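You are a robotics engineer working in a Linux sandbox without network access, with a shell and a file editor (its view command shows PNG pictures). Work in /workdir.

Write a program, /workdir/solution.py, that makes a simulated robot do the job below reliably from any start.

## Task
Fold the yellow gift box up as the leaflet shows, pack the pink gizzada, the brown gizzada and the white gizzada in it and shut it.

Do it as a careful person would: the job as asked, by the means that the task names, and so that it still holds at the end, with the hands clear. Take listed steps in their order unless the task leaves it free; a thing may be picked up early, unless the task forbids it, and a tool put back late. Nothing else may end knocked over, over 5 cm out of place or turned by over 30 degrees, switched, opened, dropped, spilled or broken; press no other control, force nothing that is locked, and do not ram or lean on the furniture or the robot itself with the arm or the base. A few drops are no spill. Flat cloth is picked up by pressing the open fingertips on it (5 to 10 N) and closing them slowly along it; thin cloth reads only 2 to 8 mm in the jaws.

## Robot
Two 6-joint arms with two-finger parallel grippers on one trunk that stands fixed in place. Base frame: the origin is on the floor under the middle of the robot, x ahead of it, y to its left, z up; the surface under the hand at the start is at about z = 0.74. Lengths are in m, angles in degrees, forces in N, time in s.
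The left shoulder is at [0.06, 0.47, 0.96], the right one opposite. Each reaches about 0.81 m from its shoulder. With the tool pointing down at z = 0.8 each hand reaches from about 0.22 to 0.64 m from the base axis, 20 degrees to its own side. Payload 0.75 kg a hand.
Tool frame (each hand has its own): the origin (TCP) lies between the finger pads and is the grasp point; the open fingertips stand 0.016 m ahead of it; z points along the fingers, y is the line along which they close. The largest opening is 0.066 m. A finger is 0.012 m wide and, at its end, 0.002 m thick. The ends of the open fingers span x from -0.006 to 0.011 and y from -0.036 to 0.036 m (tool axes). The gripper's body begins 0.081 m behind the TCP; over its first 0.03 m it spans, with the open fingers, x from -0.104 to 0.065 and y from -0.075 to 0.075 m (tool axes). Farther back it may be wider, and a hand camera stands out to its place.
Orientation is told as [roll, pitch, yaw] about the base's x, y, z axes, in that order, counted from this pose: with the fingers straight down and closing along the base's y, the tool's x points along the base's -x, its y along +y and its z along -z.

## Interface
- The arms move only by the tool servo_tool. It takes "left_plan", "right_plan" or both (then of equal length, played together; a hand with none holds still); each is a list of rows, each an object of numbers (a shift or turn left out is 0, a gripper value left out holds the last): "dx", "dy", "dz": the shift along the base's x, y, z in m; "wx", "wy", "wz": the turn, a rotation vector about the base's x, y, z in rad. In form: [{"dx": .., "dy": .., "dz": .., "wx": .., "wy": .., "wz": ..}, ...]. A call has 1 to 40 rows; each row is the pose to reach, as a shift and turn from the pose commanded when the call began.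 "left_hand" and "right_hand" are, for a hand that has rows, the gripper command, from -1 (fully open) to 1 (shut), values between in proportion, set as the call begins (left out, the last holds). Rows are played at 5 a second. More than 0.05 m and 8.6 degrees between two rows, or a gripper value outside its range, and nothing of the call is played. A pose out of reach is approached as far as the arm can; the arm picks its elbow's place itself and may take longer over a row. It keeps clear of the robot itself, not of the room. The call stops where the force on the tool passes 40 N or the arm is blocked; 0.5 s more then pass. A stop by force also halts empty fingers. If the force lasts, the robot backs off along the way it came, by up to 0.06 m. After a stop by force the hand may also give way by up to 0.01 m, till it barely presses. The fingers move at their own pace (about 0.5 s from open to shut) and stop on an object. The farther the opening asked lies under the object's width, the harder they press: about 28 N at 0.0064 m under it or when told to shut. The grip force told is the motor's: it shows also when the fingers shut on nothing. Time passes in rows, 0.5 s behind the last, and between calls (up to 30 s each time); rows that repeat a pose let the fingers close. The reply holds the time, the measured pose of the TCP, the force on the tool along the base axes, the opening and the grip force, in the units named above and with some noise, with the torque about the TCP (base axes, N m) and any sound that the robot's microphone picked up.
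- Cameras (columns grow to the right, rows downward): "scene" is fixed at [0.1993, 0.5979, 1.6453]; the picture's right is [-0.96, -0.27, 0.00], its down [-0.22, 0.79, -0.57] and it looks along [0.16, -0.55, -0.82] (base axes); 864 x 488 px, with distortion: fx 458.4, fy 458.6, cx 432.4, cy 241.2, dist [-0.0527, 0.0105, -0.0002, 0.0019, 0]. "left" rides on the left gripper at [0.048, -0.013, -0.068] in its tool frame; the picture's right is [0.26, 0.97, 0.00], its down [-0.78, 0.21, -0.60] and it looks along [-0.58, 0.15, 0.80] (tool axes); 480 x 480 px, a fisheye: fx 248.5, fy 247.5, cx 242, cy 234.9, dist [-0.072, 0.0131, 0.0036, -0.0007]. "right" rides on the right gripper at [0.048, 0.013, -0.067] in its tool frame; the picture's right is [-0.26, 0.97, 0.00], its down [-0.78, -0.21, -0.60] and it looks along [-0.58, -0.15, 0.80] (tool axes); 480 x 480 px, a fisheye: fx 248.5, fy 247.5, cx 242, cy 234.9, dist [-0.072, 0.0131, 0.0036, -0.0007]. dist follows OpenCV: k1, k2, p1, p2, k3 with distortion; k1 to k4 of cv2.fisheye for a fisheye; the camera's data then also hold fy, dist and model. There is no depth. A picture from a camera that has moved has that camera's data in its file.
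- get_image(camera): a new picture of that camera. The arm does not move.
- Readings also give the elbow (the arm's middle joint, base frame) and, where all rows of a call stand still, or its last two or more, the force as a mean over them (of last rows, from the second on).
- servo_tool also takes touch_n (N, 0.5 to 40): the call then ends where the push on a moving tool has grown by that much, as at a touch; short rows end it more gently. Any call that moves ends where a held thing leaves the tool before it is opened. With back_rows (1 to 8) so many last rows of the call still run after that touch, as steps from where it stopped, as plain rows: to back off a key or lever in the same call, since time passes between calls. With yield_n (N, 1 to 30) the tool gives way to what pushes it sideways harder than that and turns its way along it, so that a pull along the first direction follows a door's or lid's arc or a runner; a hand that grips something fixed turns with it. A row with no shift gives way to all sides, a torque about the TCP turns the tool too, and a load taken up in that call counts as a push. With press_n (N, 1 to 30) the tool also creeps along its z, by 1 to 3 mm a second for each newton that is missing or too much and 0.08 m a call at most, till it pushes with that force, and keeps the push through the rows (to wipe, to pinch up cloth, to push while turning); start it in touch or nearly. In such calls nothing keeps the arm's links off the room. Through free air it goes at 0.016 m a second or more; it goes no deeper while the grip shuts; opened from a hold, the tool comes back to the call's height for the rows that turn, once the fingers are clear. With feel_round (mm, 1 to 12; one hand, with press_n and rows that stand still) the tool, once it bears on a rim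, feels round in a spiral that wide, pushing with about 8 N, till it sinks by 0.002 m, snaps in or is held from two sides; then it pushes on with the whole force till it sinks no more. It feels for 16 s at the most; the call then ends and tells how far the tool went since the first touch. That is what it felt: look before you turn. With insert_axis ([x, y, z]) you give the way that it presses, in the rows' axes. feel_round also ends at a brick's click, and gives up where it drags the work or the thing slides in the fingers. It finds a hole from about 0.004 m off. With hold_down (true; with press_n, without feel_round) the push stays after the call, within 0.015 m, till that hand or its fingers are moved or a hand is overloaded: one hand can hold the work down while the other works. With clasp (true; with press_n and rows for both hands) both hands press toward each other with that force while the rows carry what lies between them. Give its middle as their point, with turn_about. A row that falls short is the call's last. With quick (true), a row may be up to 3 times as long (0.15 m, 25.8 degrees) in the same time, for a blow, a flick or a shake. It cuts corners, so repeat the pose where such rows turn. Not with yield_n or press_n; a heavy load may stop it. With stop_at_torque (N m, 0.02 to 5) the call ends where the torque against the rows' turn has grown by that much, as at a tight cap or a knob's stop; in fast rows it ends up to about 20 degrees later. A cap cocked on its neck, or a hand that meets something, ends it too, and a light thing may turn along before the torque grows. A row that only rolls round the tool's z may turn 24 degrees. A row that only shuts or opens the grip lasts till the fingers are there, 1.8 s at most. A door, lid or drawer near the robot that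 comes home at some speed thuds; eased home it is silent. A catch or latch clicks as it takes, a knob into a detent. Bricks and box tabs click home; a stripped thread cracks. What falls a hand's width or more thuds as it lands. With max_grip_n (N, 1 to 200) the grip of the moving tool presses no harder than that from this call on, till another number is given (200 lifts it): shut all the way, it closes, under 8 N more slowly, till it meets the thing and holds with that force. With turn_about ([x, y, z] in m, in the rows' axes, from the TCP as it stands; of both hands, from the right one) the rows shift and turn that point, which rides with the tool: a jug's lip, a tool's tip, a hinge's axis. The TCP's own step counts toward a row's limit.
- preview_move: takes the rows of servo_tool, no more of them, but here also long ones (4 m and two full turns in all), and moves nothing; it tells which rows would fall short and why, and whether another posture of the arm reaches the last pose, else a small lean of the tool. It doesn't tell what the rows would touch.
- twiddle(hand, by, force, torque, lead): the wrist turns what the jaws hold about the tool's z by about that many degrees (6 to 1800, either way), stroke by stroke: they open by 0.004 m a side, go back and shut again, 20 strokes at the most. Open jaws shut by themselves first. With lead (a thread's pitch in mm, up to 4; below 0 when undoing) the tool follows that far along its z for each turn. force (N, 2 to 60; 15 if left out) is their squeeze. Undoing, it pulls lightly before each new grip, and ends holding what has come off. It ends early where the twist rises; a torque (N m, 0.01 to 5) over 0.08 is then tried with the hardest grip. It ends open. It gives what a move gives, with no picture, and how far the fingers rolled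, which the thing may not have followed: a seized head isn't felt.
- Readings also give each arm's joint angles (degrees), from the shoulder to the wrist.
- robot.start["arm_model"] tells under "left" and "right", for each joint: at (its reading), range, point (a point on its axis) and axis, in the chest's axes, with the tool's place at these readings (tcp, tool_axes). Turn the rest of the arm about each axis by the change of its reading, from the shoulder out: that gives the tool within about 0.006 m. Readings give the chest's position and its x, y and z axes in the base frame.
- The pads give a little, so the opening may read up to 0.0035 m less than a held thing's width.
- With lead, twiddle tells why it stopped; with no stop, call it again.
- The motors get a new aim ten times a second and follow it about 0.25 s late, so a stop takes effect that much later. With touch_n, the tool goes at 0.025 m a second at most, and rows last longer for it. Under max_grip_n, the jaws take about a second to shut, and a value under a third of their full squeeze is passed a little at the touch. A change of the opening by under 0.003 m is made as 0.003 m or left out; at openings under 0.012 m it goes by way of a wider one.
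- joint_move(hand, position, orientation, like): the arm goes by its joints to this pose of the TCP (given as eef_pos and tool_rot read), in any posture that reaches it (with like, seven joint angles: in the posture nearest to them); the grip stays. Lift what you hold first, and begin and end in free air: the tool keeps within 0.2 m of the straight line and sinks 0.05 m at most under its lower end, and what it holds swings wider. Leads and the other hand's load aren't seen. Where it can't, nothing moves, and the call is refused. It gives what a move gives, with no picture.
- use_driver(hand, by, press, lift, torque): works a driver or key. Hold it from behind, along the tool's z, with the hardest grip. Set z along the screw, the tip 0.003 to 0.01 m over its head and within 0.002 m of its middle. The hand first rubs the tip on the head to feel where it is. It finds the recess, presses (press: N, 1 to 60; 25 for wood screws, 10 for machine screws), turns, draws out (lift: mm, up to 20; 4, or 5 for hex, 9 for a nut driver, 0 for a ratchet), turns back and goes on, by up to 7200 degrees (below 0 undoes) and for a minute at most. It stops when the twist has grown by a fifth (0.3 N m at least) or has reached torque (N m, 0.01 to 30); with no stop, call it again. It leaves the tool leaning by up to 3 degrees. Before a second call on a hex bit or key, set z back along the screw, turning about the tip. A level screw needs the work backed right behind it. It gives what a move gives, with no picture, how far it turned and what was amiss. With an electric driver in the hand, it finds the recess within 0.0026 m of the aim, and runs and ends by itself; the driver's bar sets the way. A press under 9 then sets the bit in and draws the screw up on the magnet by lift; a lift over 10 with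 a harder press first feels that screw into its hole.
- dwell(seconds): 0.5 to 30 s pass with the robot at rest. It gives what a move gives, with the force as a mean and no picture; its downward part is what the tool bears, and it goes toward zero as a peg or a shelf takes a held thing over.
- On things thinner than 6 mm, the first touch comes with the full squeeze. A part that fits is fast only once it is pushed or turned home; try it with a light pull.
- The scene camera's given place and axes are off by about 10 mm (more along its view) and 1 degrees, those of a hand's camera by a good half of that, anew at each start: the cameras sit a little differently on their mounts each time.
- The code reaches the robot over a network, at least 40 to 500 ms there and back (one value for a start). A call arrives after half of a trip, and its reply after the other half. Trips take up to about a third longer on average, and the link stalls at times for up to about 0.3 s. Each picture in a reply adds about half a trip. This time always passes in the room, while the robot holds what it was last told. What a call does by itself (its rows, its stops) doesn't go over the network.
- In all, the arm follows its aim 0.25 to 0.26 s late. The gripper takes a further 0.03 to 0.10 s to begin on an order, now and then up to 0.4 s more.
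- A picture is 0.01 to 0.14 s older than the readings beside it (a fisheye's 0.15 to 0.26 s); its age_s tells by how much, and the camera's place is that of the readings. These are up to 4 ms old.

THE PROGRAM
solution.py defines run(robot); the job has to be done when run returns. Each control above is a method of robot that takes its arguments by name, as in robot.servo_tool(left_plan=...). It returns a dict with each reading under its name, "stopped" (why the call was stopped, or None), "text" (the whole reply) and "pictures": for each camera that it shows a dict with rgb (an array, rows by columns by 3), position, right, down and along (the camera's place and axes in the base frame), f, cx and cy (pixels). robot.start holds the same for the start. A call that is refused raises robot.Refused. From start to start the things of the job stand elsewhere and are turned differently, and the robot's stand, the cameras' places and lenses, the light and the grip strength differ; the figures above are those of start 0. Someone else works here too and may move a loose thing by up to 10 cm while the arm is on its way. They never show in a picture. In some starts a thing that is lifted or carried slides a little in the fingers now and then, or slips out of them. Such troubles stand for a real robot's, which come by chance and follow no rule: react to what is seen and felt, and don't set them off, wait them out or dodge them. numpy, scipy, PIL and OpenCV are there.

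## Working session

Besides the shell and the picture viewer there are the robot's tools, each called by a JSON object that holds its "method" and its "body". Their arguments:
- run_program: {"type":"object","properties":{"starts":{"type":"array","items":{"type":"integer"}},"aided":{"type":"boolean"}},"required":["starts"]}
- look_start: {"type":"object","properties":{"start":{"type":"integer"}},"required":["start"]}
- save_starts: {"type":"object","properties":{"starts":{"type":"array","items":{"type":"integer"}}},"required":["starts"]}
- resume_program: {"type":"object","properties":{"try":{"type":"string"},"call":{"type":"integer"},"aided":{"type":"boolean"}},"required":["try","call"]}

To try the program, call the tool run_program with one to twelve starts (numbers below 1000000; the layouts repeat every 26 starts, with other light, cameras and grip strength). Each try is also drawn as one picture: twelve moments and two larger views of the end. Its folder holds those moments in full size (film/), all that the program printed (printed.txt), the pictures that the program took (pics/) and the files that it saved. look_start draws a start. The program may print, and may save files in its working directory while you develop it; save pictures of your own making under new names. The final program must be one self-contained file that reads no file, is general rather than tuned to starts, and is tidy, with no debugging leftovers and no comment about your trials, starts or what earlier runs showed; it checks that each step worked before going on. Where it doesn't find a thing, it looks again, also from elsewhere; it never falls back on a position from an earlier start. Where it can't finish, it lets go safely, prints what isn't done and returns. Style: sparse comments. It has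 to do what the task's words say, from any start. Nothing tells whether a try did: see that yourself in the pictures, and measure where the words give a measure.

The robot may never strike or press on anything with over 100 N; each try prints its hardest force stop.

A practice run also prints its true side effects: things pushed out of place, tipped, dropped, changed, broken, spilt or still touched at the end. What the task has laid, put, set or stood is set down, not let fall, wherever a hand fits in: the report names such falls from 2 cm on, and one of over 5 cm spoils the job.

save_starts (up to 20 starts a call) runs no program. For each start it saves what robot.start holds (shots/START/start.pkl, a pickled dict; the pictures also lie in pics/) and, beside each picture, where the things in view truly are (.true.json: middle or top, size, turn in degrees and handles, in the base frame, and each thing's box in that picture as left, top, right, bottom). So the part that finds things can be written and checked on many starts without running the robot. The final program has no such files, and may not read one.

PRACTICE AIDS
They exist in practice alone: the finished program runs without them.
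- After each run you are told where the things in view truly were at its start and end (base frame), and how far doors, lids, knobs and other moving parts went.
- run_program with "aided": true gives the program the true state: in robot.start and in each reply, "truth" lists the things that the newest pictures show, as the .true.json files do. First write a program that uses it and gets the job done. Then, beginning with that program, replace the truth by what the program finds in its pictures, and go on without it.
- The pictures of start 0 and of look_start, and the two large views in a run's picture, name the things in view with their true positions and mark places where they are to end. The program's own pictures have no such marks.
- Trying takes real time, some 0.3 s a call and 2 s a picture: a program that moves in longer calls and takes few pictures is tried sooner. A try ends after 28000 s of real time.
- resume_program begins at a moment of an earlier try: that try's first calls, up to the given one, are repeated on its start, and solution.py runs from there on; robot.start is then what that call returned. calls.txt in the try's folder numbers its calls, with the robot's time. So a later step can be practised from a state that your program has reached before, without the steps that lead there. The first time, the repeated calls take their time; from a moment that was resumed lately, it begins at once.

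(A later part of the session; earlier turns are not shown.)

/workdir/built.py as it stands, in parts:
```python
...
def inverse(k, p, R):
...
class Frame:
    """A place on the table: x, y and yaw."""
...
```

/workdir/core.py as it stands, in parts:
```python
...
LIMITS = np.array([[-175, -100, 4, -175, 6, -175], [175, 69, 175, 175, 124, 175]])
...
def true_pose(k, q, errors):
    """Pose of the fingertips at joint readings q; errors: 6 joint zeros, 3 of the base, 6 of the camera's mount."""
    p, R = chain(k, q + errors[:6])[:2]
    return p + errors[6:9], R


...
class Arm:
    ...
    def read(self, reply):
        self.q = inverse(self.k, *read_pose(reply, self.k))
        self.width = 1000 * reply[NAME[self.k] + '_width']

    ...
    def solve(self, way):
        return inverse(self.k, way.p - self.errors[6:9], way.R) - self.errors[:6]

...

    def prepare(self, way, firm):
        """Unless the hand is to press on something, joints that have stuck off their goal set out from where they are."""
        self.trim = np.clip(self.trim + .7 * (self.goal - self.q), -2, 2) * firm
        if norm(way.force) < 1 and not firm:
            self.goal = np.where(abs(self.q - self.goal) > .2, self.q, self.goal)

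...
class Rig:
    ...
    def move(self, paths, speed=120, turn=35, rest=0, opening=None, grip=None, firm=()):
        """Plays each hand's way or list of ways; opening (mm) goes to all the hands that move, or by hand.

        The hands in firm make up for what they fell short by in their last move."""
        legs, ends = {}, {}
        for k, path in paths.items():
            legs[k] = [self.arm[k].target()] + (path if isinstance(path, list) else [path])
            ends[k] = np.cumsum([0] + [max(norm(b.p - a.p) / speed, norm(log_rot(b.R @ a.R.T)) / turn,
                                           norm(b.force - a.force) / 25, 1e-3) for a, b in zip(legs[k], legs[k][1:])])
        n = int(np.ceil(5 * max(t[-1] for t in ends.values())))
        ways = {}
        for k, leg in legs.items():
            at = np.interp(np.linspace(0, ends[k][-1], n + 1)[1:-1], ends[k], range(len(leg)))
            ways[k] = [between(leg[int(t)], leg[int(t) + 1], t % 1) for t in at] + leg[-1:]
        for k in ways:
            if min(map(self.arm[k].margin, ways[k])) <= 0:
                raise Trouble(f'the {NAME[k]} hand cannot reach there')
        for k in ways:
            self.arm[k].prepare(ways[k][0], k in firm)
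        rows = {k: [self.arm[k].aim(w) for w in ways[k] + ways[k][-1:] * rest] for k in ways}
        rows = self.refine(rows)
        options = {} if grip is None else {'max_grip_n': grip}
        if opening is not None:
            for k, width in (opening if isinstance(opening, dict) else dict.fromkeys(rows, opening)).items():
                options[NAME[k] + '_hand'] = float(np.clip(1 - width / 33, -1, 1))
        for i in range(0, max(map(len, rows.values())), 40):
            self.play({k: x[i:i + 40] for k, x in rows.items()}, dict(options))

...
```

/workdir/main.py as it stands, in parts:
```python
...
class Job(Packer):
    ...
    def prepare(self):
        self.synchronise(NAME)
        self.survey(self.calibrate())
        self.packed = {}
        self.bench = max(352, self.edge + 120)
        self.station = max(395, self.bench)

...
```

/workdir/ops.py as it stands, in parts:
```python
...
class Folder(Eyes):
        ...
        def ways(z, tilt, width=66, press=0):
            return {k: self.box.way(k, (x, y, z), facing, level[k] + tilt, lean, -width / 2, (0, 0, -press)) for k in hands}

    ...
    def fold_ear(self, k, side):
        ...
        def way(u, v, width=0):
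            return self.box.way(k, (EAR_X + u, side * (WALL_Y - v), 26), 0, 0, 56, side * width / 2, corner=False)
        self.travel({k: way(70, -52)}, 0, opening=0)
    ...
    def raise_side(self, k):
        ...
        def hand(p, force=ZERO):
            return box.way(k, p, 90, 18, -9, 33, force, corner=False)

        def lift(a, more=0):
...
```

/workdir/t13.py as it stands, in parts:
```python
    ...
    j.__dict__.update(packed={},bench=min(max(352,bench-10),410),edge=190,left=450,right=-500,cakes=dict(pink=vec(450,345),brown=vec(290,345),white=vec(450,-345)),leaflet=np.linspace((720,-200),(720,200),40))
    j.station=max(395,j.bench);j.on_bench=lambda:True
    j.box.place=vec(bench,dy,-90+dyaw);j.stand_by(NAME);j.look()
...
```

```bash
cd /workdir && cat build.py devsol.py s.sh r.sh d.sh; time python3 t13.py | grep -v "hover\|short"
```

```text
import re,sys
out=[]
for f in 'core blank sight eyes ops main'.split():
    s=open(f+'.py').read()
    s=re.sub(r'^from \w+ import \*\n+','',s,flags=re.M)
    s=re.sub(r"    def note\(self, tag=''\):\n        pass\n\n",'',s)
    s=re.sub(r'^ *self\.note\(.*\)\n','',s,flags=re.M)
    s=re.sub(r"^.*print\(f?'   .*\n",'',s,flags=re.M)
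    out.append(s.strip('\n'))
s='\n\n\n'.join(out)+'\n'
head='"""Folds the gift box up, packs the three gizzadas in it and shuts it."""\n'
open(sys.argv[1] if len(sys.argv)>1 else 'solution.py','w').write(head+s)
import sys; sys.path.insert(0,'/workdir')
from dev import *
def run(robot):
    if robot is None:
        return dry(['j.__dict__.update(packed={},bench=352,station=395,edge=190,left=450,right=-500,cakes=dict(pink=vec(450,335),brown=vec(360,345),white=vec(450,-345)),leaflet=np.linspace((620,-200),(620,200),40)),setattr(j.box,"place",vec(352,0,-90)),j.stand_by(NAME),j.look()','setattr(j,"attempt",lambda *a:(print(j.task),Job.attempt(j,*a))),j.work(),j.spread(0,5),j.reseat_side(LEFT)'],None)
    whole(robot)
#!/bin/bash
# step summary of all starts of a run
cd /workdir; for d in runs/${1}_*; do echo "## $d"; grep "==\|While\|Error\|Trouble:\|Not done\|The box is" $d/printed.txt | sed 's/^== //; s/ the / /g; s/ gizzada//g; s/ call / /; s/ t [0-9.]*$//; s/While trying to .*: /!!/' | cut -c1-110 | tr '\n' ';'; echo; done
#!/bin/bash
# r.sh RUN START [width]
cd /workdir; grep -v "~" runs/${1}_start$2/printed.txt | sed 's/np.float64//g; s/  */ /g; s/\[ /[/g' | cut -c1-${3:-220} | grep -v "^ *$"
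cd /workdir; python3 -c "import solution; solution.run(None)" 2>&1 | tail -${1:-40}
('lift the front wall', 'l') 10.0 5 [ 58.  30. 114.  29.  16. -60.] [-72. -72.   4.] 352
('lift the front wall', 'r') 7.0 5 [ 60.  29. 117.  25.  13. -50.] [ 72. -72.   4.] 352
('fold the front wall', 'r') 10.0 5 [  58.   31.  117.  109.   16. -134.] [ 19. -74.  26.] 352
('fold the back wall', 'l') 11.0 2 [ 47.  58.  45.  15.  62. -48.] [ 6. 43. 54.] 410
('fold the back wall', 'r') 10.0 6 [ 20.  59.  63.  60.  56. 165.] [ 99. 163.  29.] 410
('fold the right ears in', 'r') 5.0 6 [  25.   31.  139.  109.   53. -170.] [ 175. -104.   26.] 352
('fold the left ears in', 'l') 7.0 6 [  29.   32.  138.  112.   51. -168.] [-175. -104.   26.] 352
('raise the left side', 'l') 9.0 6 [  36.   26.  118.   26.   21. -166.] [-201.   -5.   22.] 352
('raise the right side', 'r') 3.0 6 [  34.   25.  120.   30.   20. -172.] [198.  -5.  18.] 352
('pack the brown gizzada', 'l') 10.0 2 [  61.   59.   53.  -20.   60. -110.] [44.  3.  9.] 410
('pack the white gizzada', 'r') 11.0 2 [  61.   58.   55.  -20.   59. -110.] [0. 3. 9.] 410
('fold the left wing', 'r') 5.0 2 [  49.   64.   11.    9.   86. -129.] [-30.  56. 170.] 410
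('shut the lid', 'r') 15.0 2 [ 42.  54.  60.  44.  64. -97.] [ 1. -8. 60.] 410
real	0m6.634s
user	0m6.774s
sys	0m0.036s
```

```bash
cd /workdir && cat > t14.py <<'E'
from dev import *
def mg(k,w):
    q=inverse(k,w.p,w.R);m=np.minimum(q-LIMITS[0],LIMITS[1]-q);return m.min().round(),m.argmin()+1,q.round()
print('raise')
for facing,tilt,lean in ((90,18,-9),(80,18,-9),(75,18,-9),(90,18,-15),(80,18,-15),(85,18,-18),(80,14,-12),(80,18,-5)):
    out=[]
    for st in (385,395,420):
        b=Frame(st,-10,-90)
        out.append(min((mg(RIGHT,b.way(RIGHT,vec(*p),facing,tilt,lean,33,corner=False)) for p in ((232,-5,12),(232,-5,40),(206,-5,2),(200,-5,25),(170,-5,70),(110,-5,95),(190,-5,100))),key=lambda t:t[0]))
    print(facing,tilt,lean,[(o[0],o[1]) for o in out],out[1][2])
print('ear')
for facing,lean,u,v in ((0,56,70,-52),(0,56,60,-45),(0,52,70,-52),(-8,56,70,-52),(8,56,70,-52),(0,56,7,-52),(0,56,19,-42),(0,56,30,-12),(0,60,70,-52)):
    out=[]
    for st in (385,395,420):
        b=Frame(st,-10,-90)
        out.append(mg(RIGHT,b.way(RIGHT,vec(EAR_X+u,-(WALL_Y-v),26),facing,0,lean,0,corner=False)))
    print(facing,lean,u,v,[(o[0],o[1]) for o in out],out[1][2])
E
python3 t14.py
```

```text
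raise
90 18 -9 [(np.float64(4.0), np.int64(6)), (np.float64(4.0), np.int64(6)), (np.float64(4.0), np.int64(6))] [  33.   24.  120.   29.   20. -171.]
80 18 -9 [(np.float64(10.0), np.int64(5)), (np.float64(11.0), np.int64(5)), (np.float64(14.0), np.int64(5))] [  35.   24.  120.   21.   17. -153.]
75 18 -9 [(np.float64(9.0), np.int64(5)), (np.float64(10.0), np.int64(5)), (np.float64(13.0), np.int64(5))] [  36.   24.  120.   15.   16. -142.]
90 18 -15 [(np.float64(4.0), np.int64(5)), (np.float64(5.0), np.int64(5)), (np.float64(6.0), np.int64(6))] [  36.   23.  124.   28.   11. -168.]
80 18 -15 [(np.float64(3.0), np.int64(5)), (np.float64(4.0), np.int64(5)), (np.float64(6.0), np.int64(5))] [  38.   23.  124.    3.   10. -133.]
85 18 -18 [(np.float64(-1.0), np.int64(5)), (np.float64(0.0), np.int64(5)), (np.float64(3.0), np.int64(5))] [  38.   23.  126.    2.    6. -136.]
80 14 -12 [(np.float64(10.0), np.int64(5)), (np.float64(11.0), np.int64(5)), (np.float64(14.0), np.int64(5))] [  38.   25.  120.    1.   17. -132.]
80 18 -5 [(np.float64(15.0), np.int64(5)), (np.float64(16.0), np.int64(5)), (np.float64(16.0), np.int64(6))] [  36.   28.  115.   23.   22. -153.]
ear
0 56 70 -52 [(np.float64(4.0), np.int64(6)), (np.float64(5.0), np.int64(6)), (np.float64(10.0), np.int64(6))] [  25.   31.  139.  109.   53. -170.]
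0 56 60 -45 [(np.float64(6.0), np.int64(6)), (np.float64(7.0), np.int64(6)), (np.float64(12.0), np.int64(6))] [  26.   32.  137.  109.   52. -168.]
0 52 70 -52 [(np.float64(8.0), np.int64(6)), (np.float64(10.0), np.int64(6)), (np.float64(14.0), np.int64(6))] [  27.   29.  139.  107.   47. -165.]
-8 56 70 -52 [(np.float64(-1.0), np.int64(6)), (np.float64(1.0), np.int64(6)), (np.float64(5.0), np.int64(6))] [  28.   31.  144.  123.   53. -174.]
8 56 70 -52 [(np.float64(9.0), np.int64(6)), (np.float64(11.0), np.int64(6)), (np.float64(15.0), np.int64(6))] [  23.   32.  135.   96.   54. -164.]
0 56 7 -52 [(np.float64(9.0), np.int64(6)), (np.float64(10.0), np.int64(6)), (np.float64(15.0), np.int64(6))] [  36.   33.  133.  117.   48. -165.]
0 56 19 -42 [(np.float64(9.0), np.int64(6)), (np.float64(11.0), np.int64(6)), (np.float64(16.0), np.int64(6))] [  33.   33.  133.  113.   49. -164.]
0 56 30 -12 [(np.float64(14.0), np.int64(6)), (np.float64(16.0), np.int64(6)), (np.float64(20.0), np.int64(6))] [  29.   34.  128.  106.   49. -159.]
0 60 70 -52 [(np.float64(0.0), np.int64(6)), (np.float64(2.0), np.int64(6)), (np.float64(6.0), np.int64(6))] [  23.   34.  139.  110.   58. -173.]
```

```bash
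cd /workdir && for f in core blank sight eyes ops main dev; do cp $f.py old/${f}8.py; done && python3 - <<'E'
import re
def sub(f,a,b):
    s=open(f).read(); assert s.count(a)==1,(f,a,s.count(a)); open(f,'w').write(s.replace(a,b))
sub('ops.py',"            return box.way(k, p, 90, 18, -9, 33, force, corner=False)\n","            out = np.interp(p[0], (150, 195), (0, 1))\n            return box.way(k, p, 90 - 9 * out, 18, 4 * out - 9, 33, force, corner=False)\n")
sub('ops.py',"            return self.box.way(k, (EAR_X + u, side * (WALL_Y - v), 26), 0, 0, 56, side * width / 2, corner=False)","            lean = np.interp(side * v, (12, 52), (56, 48))\n            return self.box.way(k, (EAR_X + u, side * (WALL_Y - v), 26), 0, 0, lean, side * width / 2, corner=False)")
sub('main.py',"max(395, self.bench)","max(395, self.edge + 85)")
sub('core.py',"    def prepare(self, way, firm):","""    def ease(self, way):
        \"\"\"The way, turned by a few degrees if that brings the wrist off its stops.\"\"\"
        for _ in range(4):
            q = self.solve(way)
            within = np.clip(q, LIMITS[0] + 3, LIMITS[1] - 3)
            if 0 < abs(within - q)[3:].max() < 8:
                way = way._replace(R=true_pose(self.k, within, self.errors)[1])
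        return way

    def prepare(self, way, firm):""")
sub('core.py',"""        for k in ways:
            if min(map""","""        for k in ways:
            ways[k] = list(map(self.arm[k].ease, ways[k]))
            if min(map""")
sub('t13.py',"j.station=max(395,j.bench)","j.station=395")
E
python3 t13.py | grep -v "hover\|short"
```

```text
('lift the front wall', 'l') 10.0 5 [ 58.  30. 114.  29.  16. -60.] [-72. -72.   4.] 352
('lift the front wall', 'r') 7.0 5 [ 60.  29. 117.  25.  13. -50.] [ 72. -72.   4.] 352
('fold the front wall', 'r') 10.0 5 [  58.   31.  117.  109.   16. -134.] [ 19. -74.  26.] 352
('fold the back wall', 'l') 11.0 2 [ 47.  58.  45.  15.  62. -48.] [ 6. 43. 54.] 410
('fold the back wall', 'r') 10.0 6 [ 20.  59.  63.  60.  56. 165.] [ 99. 163.  29.] 410
('fold the right ears in', 'r') 14.0 6 [  29.   26.  139.  105.   42. -161.] [ 175. -104.   26.] 352
('raise the right side', 'r') 15.0 6 [  33.   25.  118.   26.   23. -160.] [201.  -0.  22.] 352
('pack the brown gizzada', 'l') 12.0 2 [  62.   57.   57.  -21.   58. -108.] [44.  3.  9.] 410
('pack the white gizzada', 'r') 13.0 2 [  62.   56.   58.  -21.   57. -108.] [-0.  3.  9.] 410
('fold the left wing', 'r') 13.0 2 [  50.   56.   26.    9.   79. -129.] [-30.  56. 175.] 410
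```

```bash
cd /workdir && sed -i 's/lean = np.interp(side \* v, (12, 52), (56, 48))/lean = np.interp(v, (-52, -12), (48, 56))/' ops.py && cp devsol.py solution.py && ./d.sh 200 | grep -v "hover\|short" | cut -c1-200
```

```text
== dry j.__dict__.update(packed={},bench=352,station=395,edge=190,left=450,right=-500,cakes=dict(pink=vec(450,335),brown=vec(360,345),white=vec(450,-345)),leaflet=np.linspace((620,-200),(620,200),40))
lift the front wall
fold the front wall
fold the back wall
   ~ 27 L.f+/F=-2 L.f-/F=-2
   ~ 34 R.f+/rw=-1
fold the right ears in
   ~ 55 L.f-/F=-2 L.f+/F=-1
   ~ 63 L.f-/F=-2 L.f+/F=-1
   ~ 65 R.rail/rw=6
   ~ 69 L.f-/F=-2 L.f+/F=-1
fold the left ears in
   ~ 79 R.f-/F=-2 R.f+/F=-2
   ~ 87 R.f-/F=-2 R.f+/F=-2
   ~ 89 L.rail/lw=6
   ~ 93 R.f-/F=-2 R.f+/F=-2
raise the left side
   ~ 104 R.f-/F=-2 R.f+/F=-2
roll the left side in
   ~ 122 R.f-/F=-2 R.f+/F=-2
raise the right side
   ~ 132 L.f-/F=-2 L.f+/F=-1
   ~ 142 L.f-/F=-2 L.f+/F=-1
roll the right side in
   ~ 160 L.f-/F=-2 L.f+/F=-1
stand the box in the middle
   ~ 163 L.f+/F=-2 L.f-/F=-2
pack the pink gizzada
pack the brown gizzada
pack the white gizzada
fold the tuck flap
   ~ 208 L.f+/lw=-3 L.f+/L=-2 L.f-/lw=-2 L.f-/L=-2
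fold the left wing
   ~ 225 R.f+/T=-2 R.f-/T=-1 R.f+/L=-1 R.f-/L=0
fold the right wing
   ~ 241 L.f-/T=-2 L.f+/T=-2 L.f-/L=-1 L.f+/L=0
shut the lid
   ~ 259 L.f-/T=-1 L.f-/L=-1 L.f+/L=-0 L.f+/T=0 R.f+/L=3 R.f-/L=3 R.f+/T=3 R.f-/T=4
   ~ 262 R.f+/L=-3 R.f-/L=-2
   ~ 271 L.body/stand=7
   ~ 272 R.f+/L=-0 R.f-/L=-0
   ~ 292 R.cam/L=8
   ~ 293 R.f-/L=-11 R.f-/T=-8 R.f+/T=-3 R.f-/F=-2 R.f+/F=-2 R.f-/rw=2
   ~ 302 R.f-/L=-11 R.f-/T=-8 R.f+/T=-3 R.f-/F=-2 R.f+/F=-2 R.f-/rw=2
== dry setattr(j,"attempt",lambda *a:(print(j.task),Job.attempt(j,*a))),j.work(),j.spread(0,5),j.reseat_side(LEFT) 302
```

{"method": "run_program", "body": {"starts": [12,24,23,17,21,3], "aided": true}}

```text
start 12: the program ran to its end; ended at 1088 s after 593 calls; force stops 2, the hardest at 41 N; side effects: gift box front is still touched; picture: runs/073_start12/film.png
truly, at the start (base frame, m): yellow gift box middle [0.445, 0.056, 0.741], turned 93.0 degrees; pink gizzada middle [0.34, 0.317, 0.749], turned 93.0 degrees; yellow gift box inside top [0.441, 0.055, 0.743], turned 93.0 degrees; brown gizzada middle [0.634, 0.149, 0.749], turned -64.0 degrees; white gizzada middle [0.48, -0.264, 0.749], turned -46.0 degrees; yellow gift box right lid wing middle [0.288, 0.161, 0.741], turned to 0.0 degrees (shut 90.0, open 0.0); yellow gift box right back ear middle [0.364, 0.178, 0.741], turned to 0.0 degrees (shut 90.0, open 0.0); yellow gift box lid middle [0.296, 0.047, 0.741], turned to -0.0 degrees (shut 90.0, open 0.0); yellow gift box back wall middle [0.369, 0.051, 0.741], turned to -0.0 degrees (shut 90.0, open 0.0); yellow gift box right outer wall middle [0.437, 0.188, 0.741], turned to -0.0 degrees (shut 90.0, open 0.0); yellow gift box left lid wing middle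 [0.301, -0.067, 0.741], turned to 0.0 degrees (shut 90.0, open 0.0); yellow gift box right wall top middle [0.436, 0.215, 0.741], turned to 0.0 degrees (shut 90.0, open 0.0); yellow gift box tuck flap middle [0.225, 0.043, 0.741], turned to -0.0 degrees (shut 90.0, open 0.0); yellow gift box right inner wall middle [0.434, 0.242, 0.741], turned to 0.0 degrees (shut 90.0, open 0.0); yellow gift box left back ear middle [0.378, -0.075, 0.741], turned to 0.0 degrees (shut 90.0, open 0.0); yellow gift box right front ear middle [0.512, 0.186, 0.741], turned to -0.0 degrees (shut 90.0, open 0.0)
truly, at the end (base frame, m): yellow gift box middle [0.399, -0.01, 0.741], turned -92.0 degrees; pink gizzada middle [0.34, 0.317, 0.749], turned 93.0 degrees; yellow gift box inside top [0.403, -0.01, 0.743], turned -92.0 degrees; brown gizzada middle [0.504, 0.349, 0.749], turned -34.0 degrees; white gizzada middle [0.454, -0.344, 0.749], turned -76.0 degrees; yellow gift box front wall middle [0.348, -0.008, 0.765], turned to 90.2 degrees (shut 90.0, open 0.0); yellow gift box left inner wall middle [0.403, 0.092, 0.767], turned to 99.3 degrees (shut 90.0, open 0.0); yellow gift box left wall top middle [0.403, 0.095, 0.79], turned to 79.7 degrees (shut 90.0, open 0.0); yellow gift box left outer wall middle [0.403, 0.099, 0.766], turned to 89.5 degrees (shut 90.0, open 0.0); yellow gift box back wall middle [0.45, -0.012, 0.766], turned to 90.2 degrees (shut 90.0, open 0.0); yellow gift box right lid wing middle [0.445, -0.126, 0.841], turned to 2.3 degrees (shut 90.0, open 0.0); yellow gift box lid middle [0.45, -0.012, 0.839], turned to -0.1 degrees (shut 90.0, open 0.0); yellow gift box left lid wing middle [0.455, 0.102, 0.841], turned to 0.1 degrees (shut 90.0, open 0.0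); yellow gift box right front ear middle [0.366, -0.113, 0.764], turned to 90.4 degrees (shut 90.0, open 0.0); yellow gift box tuck flap middle [0.45, -0.012, 0.91], turned to 0.0 degrees (shut 90.0, open 0.0); yellow gift box right back ear middle [0.424, -0.113, 0.764], turned to 96.0 degrees (shut 90.0, open 0.0)
truly, parts that move: yellow gift box right lid wing turns from 90 (shut) to 0 (open) degrees: 0 at the start, -11.3 to 38 on the way, 2.3 at the end; yellow gift box right back ear turns from 90 (shut) to 0 (open) degrees: 0 at the start, -57.4 to 172 on the way, 96 at the end; yellow gift box lid turns from 90 (shut) to 0 (open) degrees: -0 at the start, -9.4 to 8.7 on the way, -0.1 at the end; yellow gift box back wall turns from 90 (shut) to 0 (open) degrees: -0 at the start, -0 to 155.9 on the way, 90.2 at the end; yellow gift box right outer wall turns from 90 (shut) to 0 (open) degrees: -0 at the start, -2 to 90.7 on the way, 23.9 at the end; yellow gift box left lid wing turns from 90 (shut) to 0 (open) degrees: 0 at the start, 0 to 0.1 on the way, 0.1 at the end; yellow gift box right wall top turns from 90 (shut) to 0 (open) degrees: 0 at the start, 0 to 121.4 on the way, 69.4 at the end; yellow gift box tuck flap turns from 90 (shut) to 0 (open) degrees: -0 at the start, -0 to -0 on the way, 0 at the end

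start 24: the program ran to its end; ended at 913 s after 512 calls; force stops 0; side effects: none; picture: runs/073_start24/film.png
truly, at the start (base frame, m): yellow gift box middle [0.376, -0.108, 0.741], turned -33.0 degrees; pink gizzada middle [0.345, 0.239, 0.749], turned 17.0 degrees; yellow gift box inside top [0.378, -0.105, 0.743], turned -33.0 degrees; brown gizzada middle [0.264, 0.272, 0.749], turned 82.0 degrees; white gizzada middle [0.346, -0.43, 0.749], turned -131.0 degrees; yellow gift box left lid wing middle [0.363, 0.08, 0.741], turned to 0.0 degrees (shut 90.0, open 0.0); yellow gift box left back ear middle [0.311, 0.023, 0.741], turned to 0.0 degrees (shut 90.0, open 0.0); yellow gift box lid middle [0.458, 0.017, 0.741], turned to -0.0 degrees (shut 90.0, open 0.0); yellow gift box tuck flap middle [0.497, 0.076, 0.741], turned to 0.0 degrees (shut 90.0, open 0.0); yellow gift box left wall top middle [0.242, -0.021, 0.741], turned to 0.0 degrees (shut 90.0, open 0.0); yellow gift box left inner wall middle [0.22, -0.006, 0.741], turned to 0.0 degrees (shut 90.0, open 0.0); yellow gift box left outer wall middle [0.265, -0.036, 0.741], turned to -0.0 degrees (shut 90.0, open 0.0); yellow gift box front wall middle [0.335, -0.171, 0.741], turned to 0.0 degrees (shut 90.0, open 0.0); yellow gift box back wall middle [0.418, -0.045, 0.741], turned to -0.0 degrees (shut 90.0, open 0.0); yellow gift box right front ear middle [0.442, -0.24, 0.741], turned to -0.0 degrees (shut 90.0, open 0.0); yellow gift box right outer wall middle [0.487, -0.181, 0.741], turned to -0.0 degrees (shut 90.0, open 0.0)
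truly, at the end (base frame, m): yellow gift box right wall top middle [0.396, -0.09, 0.79], turned to 80.2 degrees (shut 90.0, open 0.0); yellow gift box left wall top middle [0.393, 0.12, 0.79], turned to 83.7 degrees (shut 90.0, open 0.0); yellow gift box right lid wing middle [0.396, -0.079, 0.77], turned to 98.8 degrees (shut 90.0, open 0.0); yellow gift box left lid wing middle [0.393, 0.109, 0.77], turned to 98.9 degrees (shut 90.0, open 0.0); yellow gift box right inner wall middle [0.396, -0.086, 0.767], turned to 98.8 degrees (shut 90.0, open 0.0); yellow gift box right outer wall middle [0.396, -0.094, 0.766], turned to 89.5 degrees (shut 90.0, open 0.0); yellow gift box left outer wall middle [0.393, 0.124, 0.766], turned to 89.4 degrees (shut 90.0, open 0.0); yellow gift box left inner wall middle [0.393, 0.116, 0.767], turned to 95.4 degrees (shut 90.0, open 0.0); yellow gift box lid middle [0.395, 0.015, 0.787], turned to 91.1 degrees (shut 90.0, open 0.0); yellow gift box back wall middle [0.446, 0.016, 0.766], turned to 91.6 degrees (shut 90.0, open 0.0); yellow gift box front wall middle [0.343, 0.014, 0.765], turned to 88.9 degrees (shut 90.0, open 0.0); gift box leaflet middle [0.761, -0.136, 0.873], turned -94.0 degrees
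truly, parts that move: yellow gift box left lid wing turns from 90 (shut) to 0 (open) degrees: 0 at the start, 0 to 172 on the way, 98.9 at the end; yellow gift box left back ear turns from 90 (shut) to 0 (open) degrees: 0 at the start, -26.1 to 172 on the way, 89.4 at the end; yellow gift box lid turns from 90 (shut) to 0 (open) degrees: -0 at the start, -0.3 to 91.1 on the way, 91.1 at the end; yellow gift box tuck flap turns from 90 (shut) to 0 (open) degrees: 0 at the start, 0 to 138.9 on the way, 88.4 at the end; yellow gift box left wall top turns from 90 (shut) to 0 (open) degrees: 0 at the start, 0 to 98 on the way, 83.7 at the end; yellow gift box left inner wall turns from 90 (shut) to 0 (open) degrees: 0 at the start, -0.1 to 108.9 on the way, 95.4 at the end; yellow gift box left outer wall turns from 90 (shut) to 0 (open) degrees: -0 at the start, -0 to 90.9 on the way, 89.4 at the end; yellow gift box front wall turns from 90 (shut) to 0 (open) degrees: 0 at the start, 0 to 158.1 on the way, 88.9 at the end

start 23: the program ran to its end; ended at 1309 s after 688 calls; force stops 1, the hardest at 40 N; side effects: none; picture: runs/073_start23/film.png
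truly, at the start (base frame, m): yellow gift box middle [0.499, 0.001, 0.741], turned 100.0 degrees; pink gizzada middle [0.361, 0.208, 0.749], turned 113.0 degrees; yellow gift box inside top [0.495, 0.0, 0.743], turned 100.0 degrees; brown gizzada middle [0.569, 0.221, 0.749], turned -52.0 degrees; white gizzada middle [0.436, -0.29, 0.749], turned -147.0 degrees; yellow gift box left lid wing middle [0.37, -0.137, 0.741], turned to 0.0 degrees (shut 90.0, open 0.0); yellow gift box lid middle [0.352, -0.025, 0.741], turned to -0.0 degrees (shut 90.0, open 0.0); yellow gift box tuck flap middle [0.282, -0.037, 0.741], turned to -0.0 degrees (shut 90.0, open 0.0); yellow gift box left back ear middle [0.448, -0.137, 0.741], turned to 0.0 degrees (shut 90.0, open 0.0); yellow gift box back wall middle [0.424, -0.012, 0.741], turned to -0.0 degrees (shut 90.0, open 0.0); yellow gift box left outer wall middle [0.522, -0.13, 0.741], turned to -0.0 degrees (shut 90.0, open 0.0); yellow gift box left wall top middle [0.526, -0.157, 0.741], turned to 0.0 degrees (shut 90.0, open 0.0); yellow gift box right lid wing middle [0.331, 0.087, 0.741], turned to 0.0 degrees (shut 90.0, open 0.0); yellow gift box left inner wall middle [0.531, -0.183, 0.741], turned to 0.0 degrees (shut 90.0, open 0.0); yellow gift box right back ear middle [0.404, 0.113, 0.741], turned to 0.0 degrees (shut 90.0, open 0.0); yellow gift box left front ear middle [0.594, -0.111, 0.741], turned to -0.0 degrees (shut 90.0, open 0.0)
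truly, at the end (base frame, m): yellow gift box middle [0.429, -0.004, 0.741], turned -107.0 degrees; pink gizzada middle [0.457, 0.053, 0.752], turned 63.0 degrees; yellow gift box inside top [0.433, -0.005, 0.743], turned -107.0 degrees; white gizzada middle [0.437, -0.008, 0.752], turned -129.0 degrees; yellow gift box left lid wing middle [0.456, 0.087, 0.806], turned to 96.8 degrees (shut 90.0, open 0.0); yellow gift box right lid wing middle [0.4, -0.096, 0.806], turned to 90.6 degrees (shut 90.0, open 0.0); yellow gift box left wall top middle [0.46, 0.097, 0.79], turned to 79.6 degrees (shut 90.0, open 0.0); yellow gift box right wall top middle [0.398, -0.105, 0.79], turned to 80.6 degrees (shut 90.0, open 0.0); yellow gift box tuck flap middle [0.381, 0.01, 0.842], turned to 51.2 degrees (shut 90.0, open 0.0); yellow gift box lid middle [0.439, -0.007, 0.819], turned to 52.9 degrees (shut 90.0, open 0.0); yellow gift box left inner wall middle [0.459, 0.093, 0.768], turned to 99.4 degrees (shut 90.0, open 0.0); yellow gift box left outer wall middle [0.461, 0.1, 0.766], turned to 89.5 degrees (shut 90.0, open 0.0); yellow gift box right inner wall middle [0.4, -0.101, 0.767], turned to 98.4 degrees (shut 90.0, open 0.0); yellow gift box right outer wall middle [0.397, -0.108, 0.766], turned to 89.5 degrees (shut 90.0, open 0.0); yellow gift box back wall middle [0.478, -0.019, 0.766], turned to 91.1 degrees (shut 90.0, open 0.0); yellow gift box front wall middle [0.38, 0.011, 0.765], turned to 90.7 degrees (shut 90.0, open 0.0)
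truly, parts that move: yellow gift box left lid wing turns from 90 (shut) to 0 (open) degrees: 0 at the start, 0 to 172 on the way, 96.8 at the end; yellow gift box lid turns from 90 (shut) to 0 (open) degrees: -0 at the start, -12 to 86.8 on the way, 52.9 at the end; yellow gift box tuck flap turns from 90 (shut) to 0 (open) degrees: -0 at the start, -0.2 to 135.5 on the way, 51.2 at the end; yellow gift box left back ear turns from 90 (shut) to 0 (open) degrees: 0 at the start, -66.5 to 172 on the way, 89.5 at the end; yellow gift box back wall turns from 90 (shut) to 0 (open) degrees: -0 at the start, -0 to 158.7 on the way, 91.1 at the end; yellow gift box left outer wall turns from 90 (shut) to 0 (open) degrees: -0 at the start, -0 to 90.8 on the way, 89.5 at the end; yellow gift box left wall top turns from 90 (shut) to 0 (open) degrees: 0 at the start, 0 to 99.1 on the way, 79.6 at the end; yellow gift box right lid wing turns from 90 (shut) to 0 (open) degrees: 0 at the start, -12.2 to 172 on the way, 90.6 at the end

start 17: the program ran to its end; ended at 1354 s after 683 calls; force stops 0; side effects: none; picture: runs/073_start17/film.png
truly, at the start (base frame, m): yellow gift box middle [0.44, -0.002, 0.741], turned 152.0 degrees; pink gizzada middle [0.33, 0.27, 0.749], turned -132.0 degrees; yellow gift box inside top [0.438, -0.005, 0.743], turned 152.0 degrees; brown gizzada middle [0.517, 0.205, 0.749], turned 45.0 degrees; white gizzada middle [0.56, -0.279, 0.749], turned -135.0 degrees; yellow gift box right front ear middle [0.363, 0.123, 0.741], turned to -0.0 degrees (shut 90.0, open 0.0); yellow gift box right inner wall middle [0.275, 0.085, 0.741], turned to 0.0 degrees (shut 90.0, open 0.0); yellow gift box lid middle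 [0.37, -0.134, 0.741], turned to -0.0 degrees (shut 90.0, open 0.0); yellow gift box right wall top middle [0.299, 0.073, 0.741], turned to 0.0 degrees (shut 90.0, open 0.0); yellow gift box tuck flap middle [0.337, -0.196, 0.741], turned to 0.0 degrees (shut 90.0, open 0.0); yellow gift box right outer wall middle [0.323, 0.06, 0.741], turned to -0.0 degrees (shut 90.0, open 0.0); yellow gift box right lid wing middle [0.269, -0.081, 0.741], turned to 0.0 degrees (shut 90.0, open 0.0); yellow gift box back wall middle [0.405, -0.069, 0.741], turned to -0.0 degrees (shut 90.0, open 0.0); yellow gift box right back ear middle [0.293, -0.008, 0.741], turned to 0.0 degrees (shut 90.0, open 0.0); yellow gift box left lid wing middle [0.471, -0.188, 0.741], turned to 0.0 degrees (shut 90.0, open 0.0); yellow gift box front wall middle [0.475, 0.065, 0.741], turned to 0.0 degrees (shut 90.0, open 0.0)
truly, at the end (base frame, m): yellow gift box middle [0.447, 0.016, 0.741], turned -105.0 degrees; pink gizzada middle [0.47, 0.075, 0.752], turned 147.0 degrees; yellow gift box left lid wing middle [0.471, 0.107, 0.806], turned to 97.9 degrees (shut 90.0, open 0.0); yellow gift box right lid wing middle [0.42, -0.077, 0.806], turned to 91.9 degrees (shut 90.0, open 0.0); yellow gift box left wall top middle [0.474, 0.117, 0.79], turned to 79.8 degrees (shut 90.0, open 0.0); yellow gift box right wall top middle [0.419, -0.086, 0.79], turned to 83.9 degrees (shut 90.0, open 0.0); yellow gift box tuck flap middle [0.398, 0.029, 0.842], turned to 50.8 degrees (shut 90.0, open 0.0); yellow gift box left inner wall middle [0.473, 0.114, 0.767], turned to 99.2 degrees (shut 90.0, open 0.0); yellow gift box left outer wall middle [0.475, 0.12, 0.766], turned to 89.5 degrees (shut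 90.0, open 0.0); yellow gift box lid middle [0.456, 0.013, 0.819], turned to 53.0 degrees (shut 90.0, open 0.0); yellow gift box right inner wall middle [0.42, -0.082, 0.767], turned to 95.2 degrees (shut 90.0, open 0.0); yellow gift box right outer wall middle [0.418, -0.089, 0.766], turned to 89.4 degrees (shut 90.0, open 0.0); yellow gift box back wall middle [0.496, 0.002, 0.766], turned to 91.2 degrees (shut 90.0, open 0.0); yellow gift box front wall middle [0.397, 0.029, 0.765], turned to 90.7 degrees (shut 90.0, open 0.0); gift box leaflet middle [0.793, 0.08, 0.873], turned -87.0 degrees
truly, parts that move: yellow gift box right front ear turns from 90 (shut) to 0 (open) degrees: -0 at the start, -75.5 to 172 on the way, 89.4 at the end; yellow gift box right inner wall turns from 90 (shut) to 0 (open) degrees: 0 at the start, 0 to 105 on the way, 95.2 at the end; yellow gift box lid turns from 90 (shut) to 0 (open) degrees: -0 at the start, -12 to 86.9 on the way, 53 at the end; yellow gift box right wall top turns from 90 (shut) to 0 (open) degrees: 0 at the start, 0 to 99.2 on the way, 83.9 at the end; yellow gift box tuck flap turns from 90 (shut) to 0 (open) degrees: 0 at the start, -1.2 to 141.1 on the way, 50.8 at the end; yellow gift box right outer wall turns from 90 (shut) to 0 (open) degrees: -0 at the start, -1.7 to 90.8 on the way, 89.4 at the end; yellow gift box right lid wing turns from 90 (shut) to 0 (open) degrees: 0 at the start, -12.1 to 172 on the way, 91.9 at the end; yellow gift box back wall turns from 90 (shut) to 0 (open) degrees: -0 at the start, -0 to 158.5 on the way, 91.2 at the end

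start 21: the program ran to its end; ended at 1094 s after 532 calls; force stops 0; side effects: none; picture: runs/073_start21/film.png
truly, at the start (base frame, m): yellow gift box middle [0.378, -0.095, 0.741], turned -87.0 degrees; pink gizzada middle [0.375, 0.251, 0.749], turned 79.0 degrees; yellow gift box inside top [0.382, -0.094, 0.743], turned -87.0 degrees; brown gizzada middle [0.685, 0.206, 0.749], turned 29.0 degrees; white gizzada middle [0.511, -0.288, 0.749], turned 88.0 degrees; yellow gift box right outer wall middle [0.385, -0.227, 0.741], turned to -0.0 degrees (shut 90.0, open 0.0); yellow gift box right wall top middle [0.387, -0.254, 0.741], turned to 0.0 degrees (shut 90.0, open 0.0); yellow gift box right back ear middle [0.459, -0.218, 0.741], turned to 0.0 degrees (shut 90.0, open 0.0); yellow gift box right front ear middle [0.311, -0.225, 0.741], turned to -0.0 degrees (shut 90.0, open 0.0); yellow gift box back wall middle [0.454, -0.091, 0.741], turned to -0.0 degrees (shut 90.0, open 0.0); yellow gift box left inner wall middle [0.369, 0.091, 0.741], turned to 0.0 degrees (shut 90.0, open 0.0); yellow gift box front wall middle [0.303, -0.099, 0.741], turned to 0.0 degrees (shut 90.0, open 0.0); yellow gift box left wall top middle [0.37, 0.065, 0.741], turned to 0.0 degrees (shut 90.0, open 0.0); yellow gift box right inner wall middle [0.388, -0.281, 0.741], turned to 0.0 degrees (shut 90.0, open 0.0); yellow gift box left outer wall middle [0.372, 0.038, 0.741], turned to -0.0 degrees (shut 90.0, open 0.0); yellow gift box left front ear middle [0.298, 0.028, 0.741], turned to -0.0 degrees (shut 90.0, open 0.0)
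truly, at the end (base frame, m): yellow gift box right wall top middle [0.394, -0.092, 0.79], turned to 82.6 degrees (shut 90.0, open 0.0); yellow gift box left wall top middle [0.392, 0.118, 0.79], turned to 81.5 degrees (shut 90.0, open 0.0); yellow gift box right lid wing middle [0.394, -0.082, 0.77], turned to 97.2 degrees (shut 90.0, open 0.0); yellow gift box left lid wing middle [0.392, 0.108, 0.77], turned to 97.8 degrees (shut 90.0, open 0.0); yellow gift box right inner wall middle [0.394, -0.088, 0.767], turned to 96.5 degrees (shut 90.0, open 0.0); yellow gift box right outer wall middle [0.395, -0.095, 0.766], turned to 89.4 degrees (shut 90.0, open 0.0); yellow gift box left inner wall middle [0.392, 0.115, 0.767], turned to 97.5 degrees (shut 90.0, open 0.0); yellow gift box left outer wall middle [0.392, 0.122, 0.766], turned to 89.5 degrees (shut 90.0, open 0.0); yellow gift box lid middle [0.394, 0.013, 0.787], turned to 91.1 degrees (shut 90.0, open 0.0); yellow gift box back wall middle [0.444, 0.014, 0.766], turned to 91.6 degrees (shut 90.0, open 0.0); yellow gift box front wall middle [0.341, 0.013, 0.765], turned to 88.9 degrees (shut 90.0, open 0.0); gift box leaflet middle [0.782, -0.191, 0.873], turned -88.0 degrees
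truly, parts that move: yellow gift box right outer wall turns from 90 (shut) to 0 (open) degrees: -0 at the start, -3.4 to 90.7 on the way, 89.4 at the end; yellow gift box right wall top turns from 90 (shut) to 0 (open) degrees: 0 at the start, 0 to 99.2 on the way, 82.6 at the end; yellow gift box right back ear turns from 90 (shut) to 0 (open) degrees: 0 at the start, -57.4 to 172 on the way, 89.4 at the end; yellow gift box right front ear turns from 90 (shut) to 0 (open) degrees: -0 at the start, -70.4 to 172 on the way, 89.4 at the end; yellow gift box back wall turns from 90 (shut) to 0 (open) degrees: -0 at the start, -0 to 155.9 on the way, 91.6 at the end; yellow gift box left inner wall turns from 90 (shut) to 0 (open) degrees: 0 at the start, 0 to 106.9 on the way, 97.5 at the end; yellow gift box front wall turns from 90 (shut) to 0 (open) degrees: 0 at the start, 0 to 158.3 on the way, 88.9 at the end; yellow gift box left wall top turns from 90 (shut) to 0 (open) degrees: 0 at the start, 0 to 99.1 on the way, 81.5 at the end

start 3: the program ran to its end; ended at 939 s after 520 calls; force stops 0; side effects: none; picture: runs/073_start3/film.png
truly, at the start (base frame, m): yellow gift box middle [0.347, -0.118, 0.741], turned -77.0 degrees; pink gizzada middle [0.363, 0.236, 0.749], turned -101.0 degrees; yellow gift box inside top [0.351, -0.118, 0.743], turned -77.0 degrees; brown gizzada middle [0.268, 0.201, 0.749], turned -107.0 degrees; white gizzada middle [0.316, -0.367, 0.749], turned -3.0 degrees; yellow gift box left inner wall middle [0.305, 0.063, 0.741], turned to 0.0 degrees (shut 90.0, open 0.0); yellow gift box right outer wall middle [0.377, -0.248, 0.741], turned to -0.0 degrees (shut 90.0, open 0.0); yellow gift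 box left wall top middle [0.311, 0.037, 0.741], turned to 0.0 degrees (shut 90.0, open 0.0); yellow gift box right front ear middle [0.303, -0.259, 0.741], turned to -0.0 degrees (shut 90.0, open 0.0); yellow gift box right wall top middle [0.383, -0.274, 0.741], turned to 0.0 degrees (shut 90.0, open 0.0); yellow gift box left outer wall middle [0.317, 0.011, 0.741], turned to -0.0 degrees (shut 90.0, open 0.0); yellow gift box right inner wall middle [0.389, -0.3, 0.741], turned to 0.0 degrees (shut 90.0, open 0.0); yellow gift box left back ear middle [0.391, 0.022, 0.741], turned to 0.0 degrees (shut 90.0, open 0.0); yellow gift box right back ear middle [0.448, -0.226, 0.741], turned to 0.0 degrees (shut 90.0, open 0.0); yellow gift box front wall middle [0.274, -0.135, 0.741], turned to 0.0 degrees (shut 90.0, open 0.0); yellow gift box left front ear middle [0.246, -0.011, 0.741], turned to -0.0 degrees (shut 90.0, open 0.0)
truly, at the end (base frame, m): yellow gift box left wall top middle [0.388, 0.124, 0.79], turned to 79.5 degrees (shut 90.0, open 0.0); yellow gift box right wall top middle [0.388, -0.087, 0.79], turned to 82.2 degrees (shut 90.0, open 0.0); yellow gift box left lid wing middle [0.388, 0.113, 0.77], turned to 97.1 degrees (shut 90.0, open 0.0); yellow gift box left inner wall middle [0.388, 0.12, 0.768], turned to 99.5 degrees (shut 90.0, open 0.0); yellow gift box left outer wall middle [0.388, 0.127, 0.766], turned to 89.5 degrees (shut 90.0, open 0.0); yellow gift box right lid wing middle [0.388, -0.077, 0.77], turned to 96.8 degrees (shut 90.0, open 0.0); yellow gift box right inner wall middle [0.388, -0.083, 0.767], turned to 96.8 degrees (shut 90.0, open 0.0); yellow gift box right outer wall middle [0.388, -0.09, 0.766], turned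 to 89.5 degrees (shut 90.0, open 0.0); yellow gift box lid middle [0.388, 0.018, 0.787], turned to 91.1 degrees (shut 90.0, open 0.0); yellow gift box back wall middle [0.439, 0.018, 0.766], turned to 91.5 degrees (shut 90.0, open 0.0); yellow gift box front wall middle [0.336, 0.019, 0.765], turned to 89.0 degrees (shut 90.0, open 0.0); gift box leaflet middle [0.718, -0.052, 0.873], turned -89.0 degrees
truly, parts that move: yellow gift box left inner wall turns from 90 (shut) to 0 (open) degrees: 0 at the start, 0 to 110.7 on the way, 99.5 at the end; yellow gift box right outer wall turns from 90 (shut) to 0 (open) degrees: -0 at the start, -2.1 to 90.7 on the way, 89.5 at the end; yellow gift box left wall top turns from 90 (shut) to 0 (open) degrees: 0 at the start, 0 to 96.2 on the way, 79.5 at the end; yellow gift box right front ear turns from 90 (shut) to 0 (open) degrees: -0 at the start, -57.2 to 172 on the way, 89.4 at the end; yellow gift box right wall top turns from 90 (shut) to 0 (open) degrees: 0 at the start, 0 to 98.9 on the way, 82.2 at the end; yellow gift box left outer wall turns from 90 (shut) to 0 (open) degrees: -0 at the start, -0 to 90.9 on the way, 89.5 at the end; yellow gift box right inner wall turns from 90 (shut) to 0 (open) degrees: 0 at the start, 0 to 107.4 on the way, 96.8 at the end; yellow gift box left back ear turns from 90 (shut) to 0 (open) degrees: 0 at the start, -20.8 to 172 on the way, 89.5 at the end
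```

```bash
cd /workdir && ./s.sh 073
```

```text
## runs/073_start12
set brown aside 106;set white aside 120;square blank up 134;square blank up 142;square blank up 150;square blank up 158;square blank up 166;square blank up 174;lift front wall 182;lift front wall 195;fold front wall 208;fold back wall 222;fold right ears in 259;fold left ears in 283;raise left side 311;roll left side in 323;raise right side 346;roll right side in 370;!!held thing left tool; commanded pose is now measured one).;roll right side in 396;!!force on tool passed its limit at 41 N (the readings are from after stop); commanded pose is now measured on;roll right side in 431;!!force on tool passed its limit at 40 N (the readings are from after stop); commanded pose is now measured on;raise right side 466;roll right side in 485;raise right side 509;roll right side in 521;raise right side 545;roll right side in 557;raise right side 581;FAILED Traceback (most recent last):;core.Trouble: several attempts have failed;
## runs/073_start17
set pink aside 106;set brown aside 120;set white aside 134;square blank up 148;square blank up 156;square blank up 164;lift front wall 172;square blank up 185;lift front wall 193;fold front wall 206;fold back wall 220;fold right ears in 257;fold left ears in 281;raise left side 309;roll left side in 321;raise right side 342;roll right side in 365;stand box in middle 390;pack pink 403;pack brown 420;make room for white 437;pack white 450;fold tuck flap 467;fold left wing 489;fold right wing 509;shut lid 529;shut lid 558;shut lid 583;shut lid 608;shut lid 633;shut lid 658;FAILED Traceback (most recent last):;core.Trouble: several attempts have failed;
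## runs/073_start21
set pink aside 106;set brown aside 120;set white aside 134;square blank up 148;lift front wall 156;fold front wall 169;fold back wall 183;fold right ears in 219;fold left ears in 243;raise left side 271;roll left side in 283;raise right side 307;roll right side in 331;stand box in middle 356;pack pink 369;pack brown 386;make room for white 407;pack white 424;fold tuck flap 441;fold left wing 463;fold right wing 483;shut lid 503;SUCCESS 532;
## runs/073_start23
set pink aside 106;set brown aside 120;set white aside 134;square blank up 148;square blank up 156;square blank up 164;square blank up 172;square blank up 180;lift front wall 188;fold front wall 201;fold back wall 215;fold right ears in 252;fold left ears in 276;raise left side 304;roll left side in 316;raise right side 340;roll right side in 364;stand box in middle 385;pack pink 397;pack brown 414;make room for white 431;pack white 444;fold tuck flap 461;fold left wing 483;fold right wing 503;shut lid 523;!!force on tool passed its limit at 40 N (the readings are from after stop); commanded pose is now measured on;shut lid 559;shut lid 588;shut lid 613;shut lid 638;shut lid 663;FAILED Traceback (most recent last):;core.Trouble: several attempts have failed;
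## runs/073_start24
set pink aside 106;set brown aside 120;square blank up 134;square blank up 142;lift front wall 150;fold front wall 163;fold back wall 177;fold right ears in 211;fold left ears in 235;raise left side 263;roll left side in 275;raise right side 300;roll right side in 324;stand box in middle 345;pack pink 357;pack brown 374;make room for white 391;pack white 404;fold tuck flap 421;fold left wing 443;fold right wing 463;shut lid 483;SUCCESS 512;
## runs/073_start3
set pink aside 106;set brown aside 120;square blank up 134;lift front wall 142;lift front wall 155;fold front wall 168;fold back wall 182;fold right ears in 216;fold left ears in 240;raise left side 268;roll left side in 280;raise right side 303;roll right side in 327;stand box in middle 352;pack pink 365;pack brown 382;make room for white 399;pack white 412;fold tuck flap 429;fold left wing 451;fold right wing 471;shut lid 491;SUCCESS 520;
```

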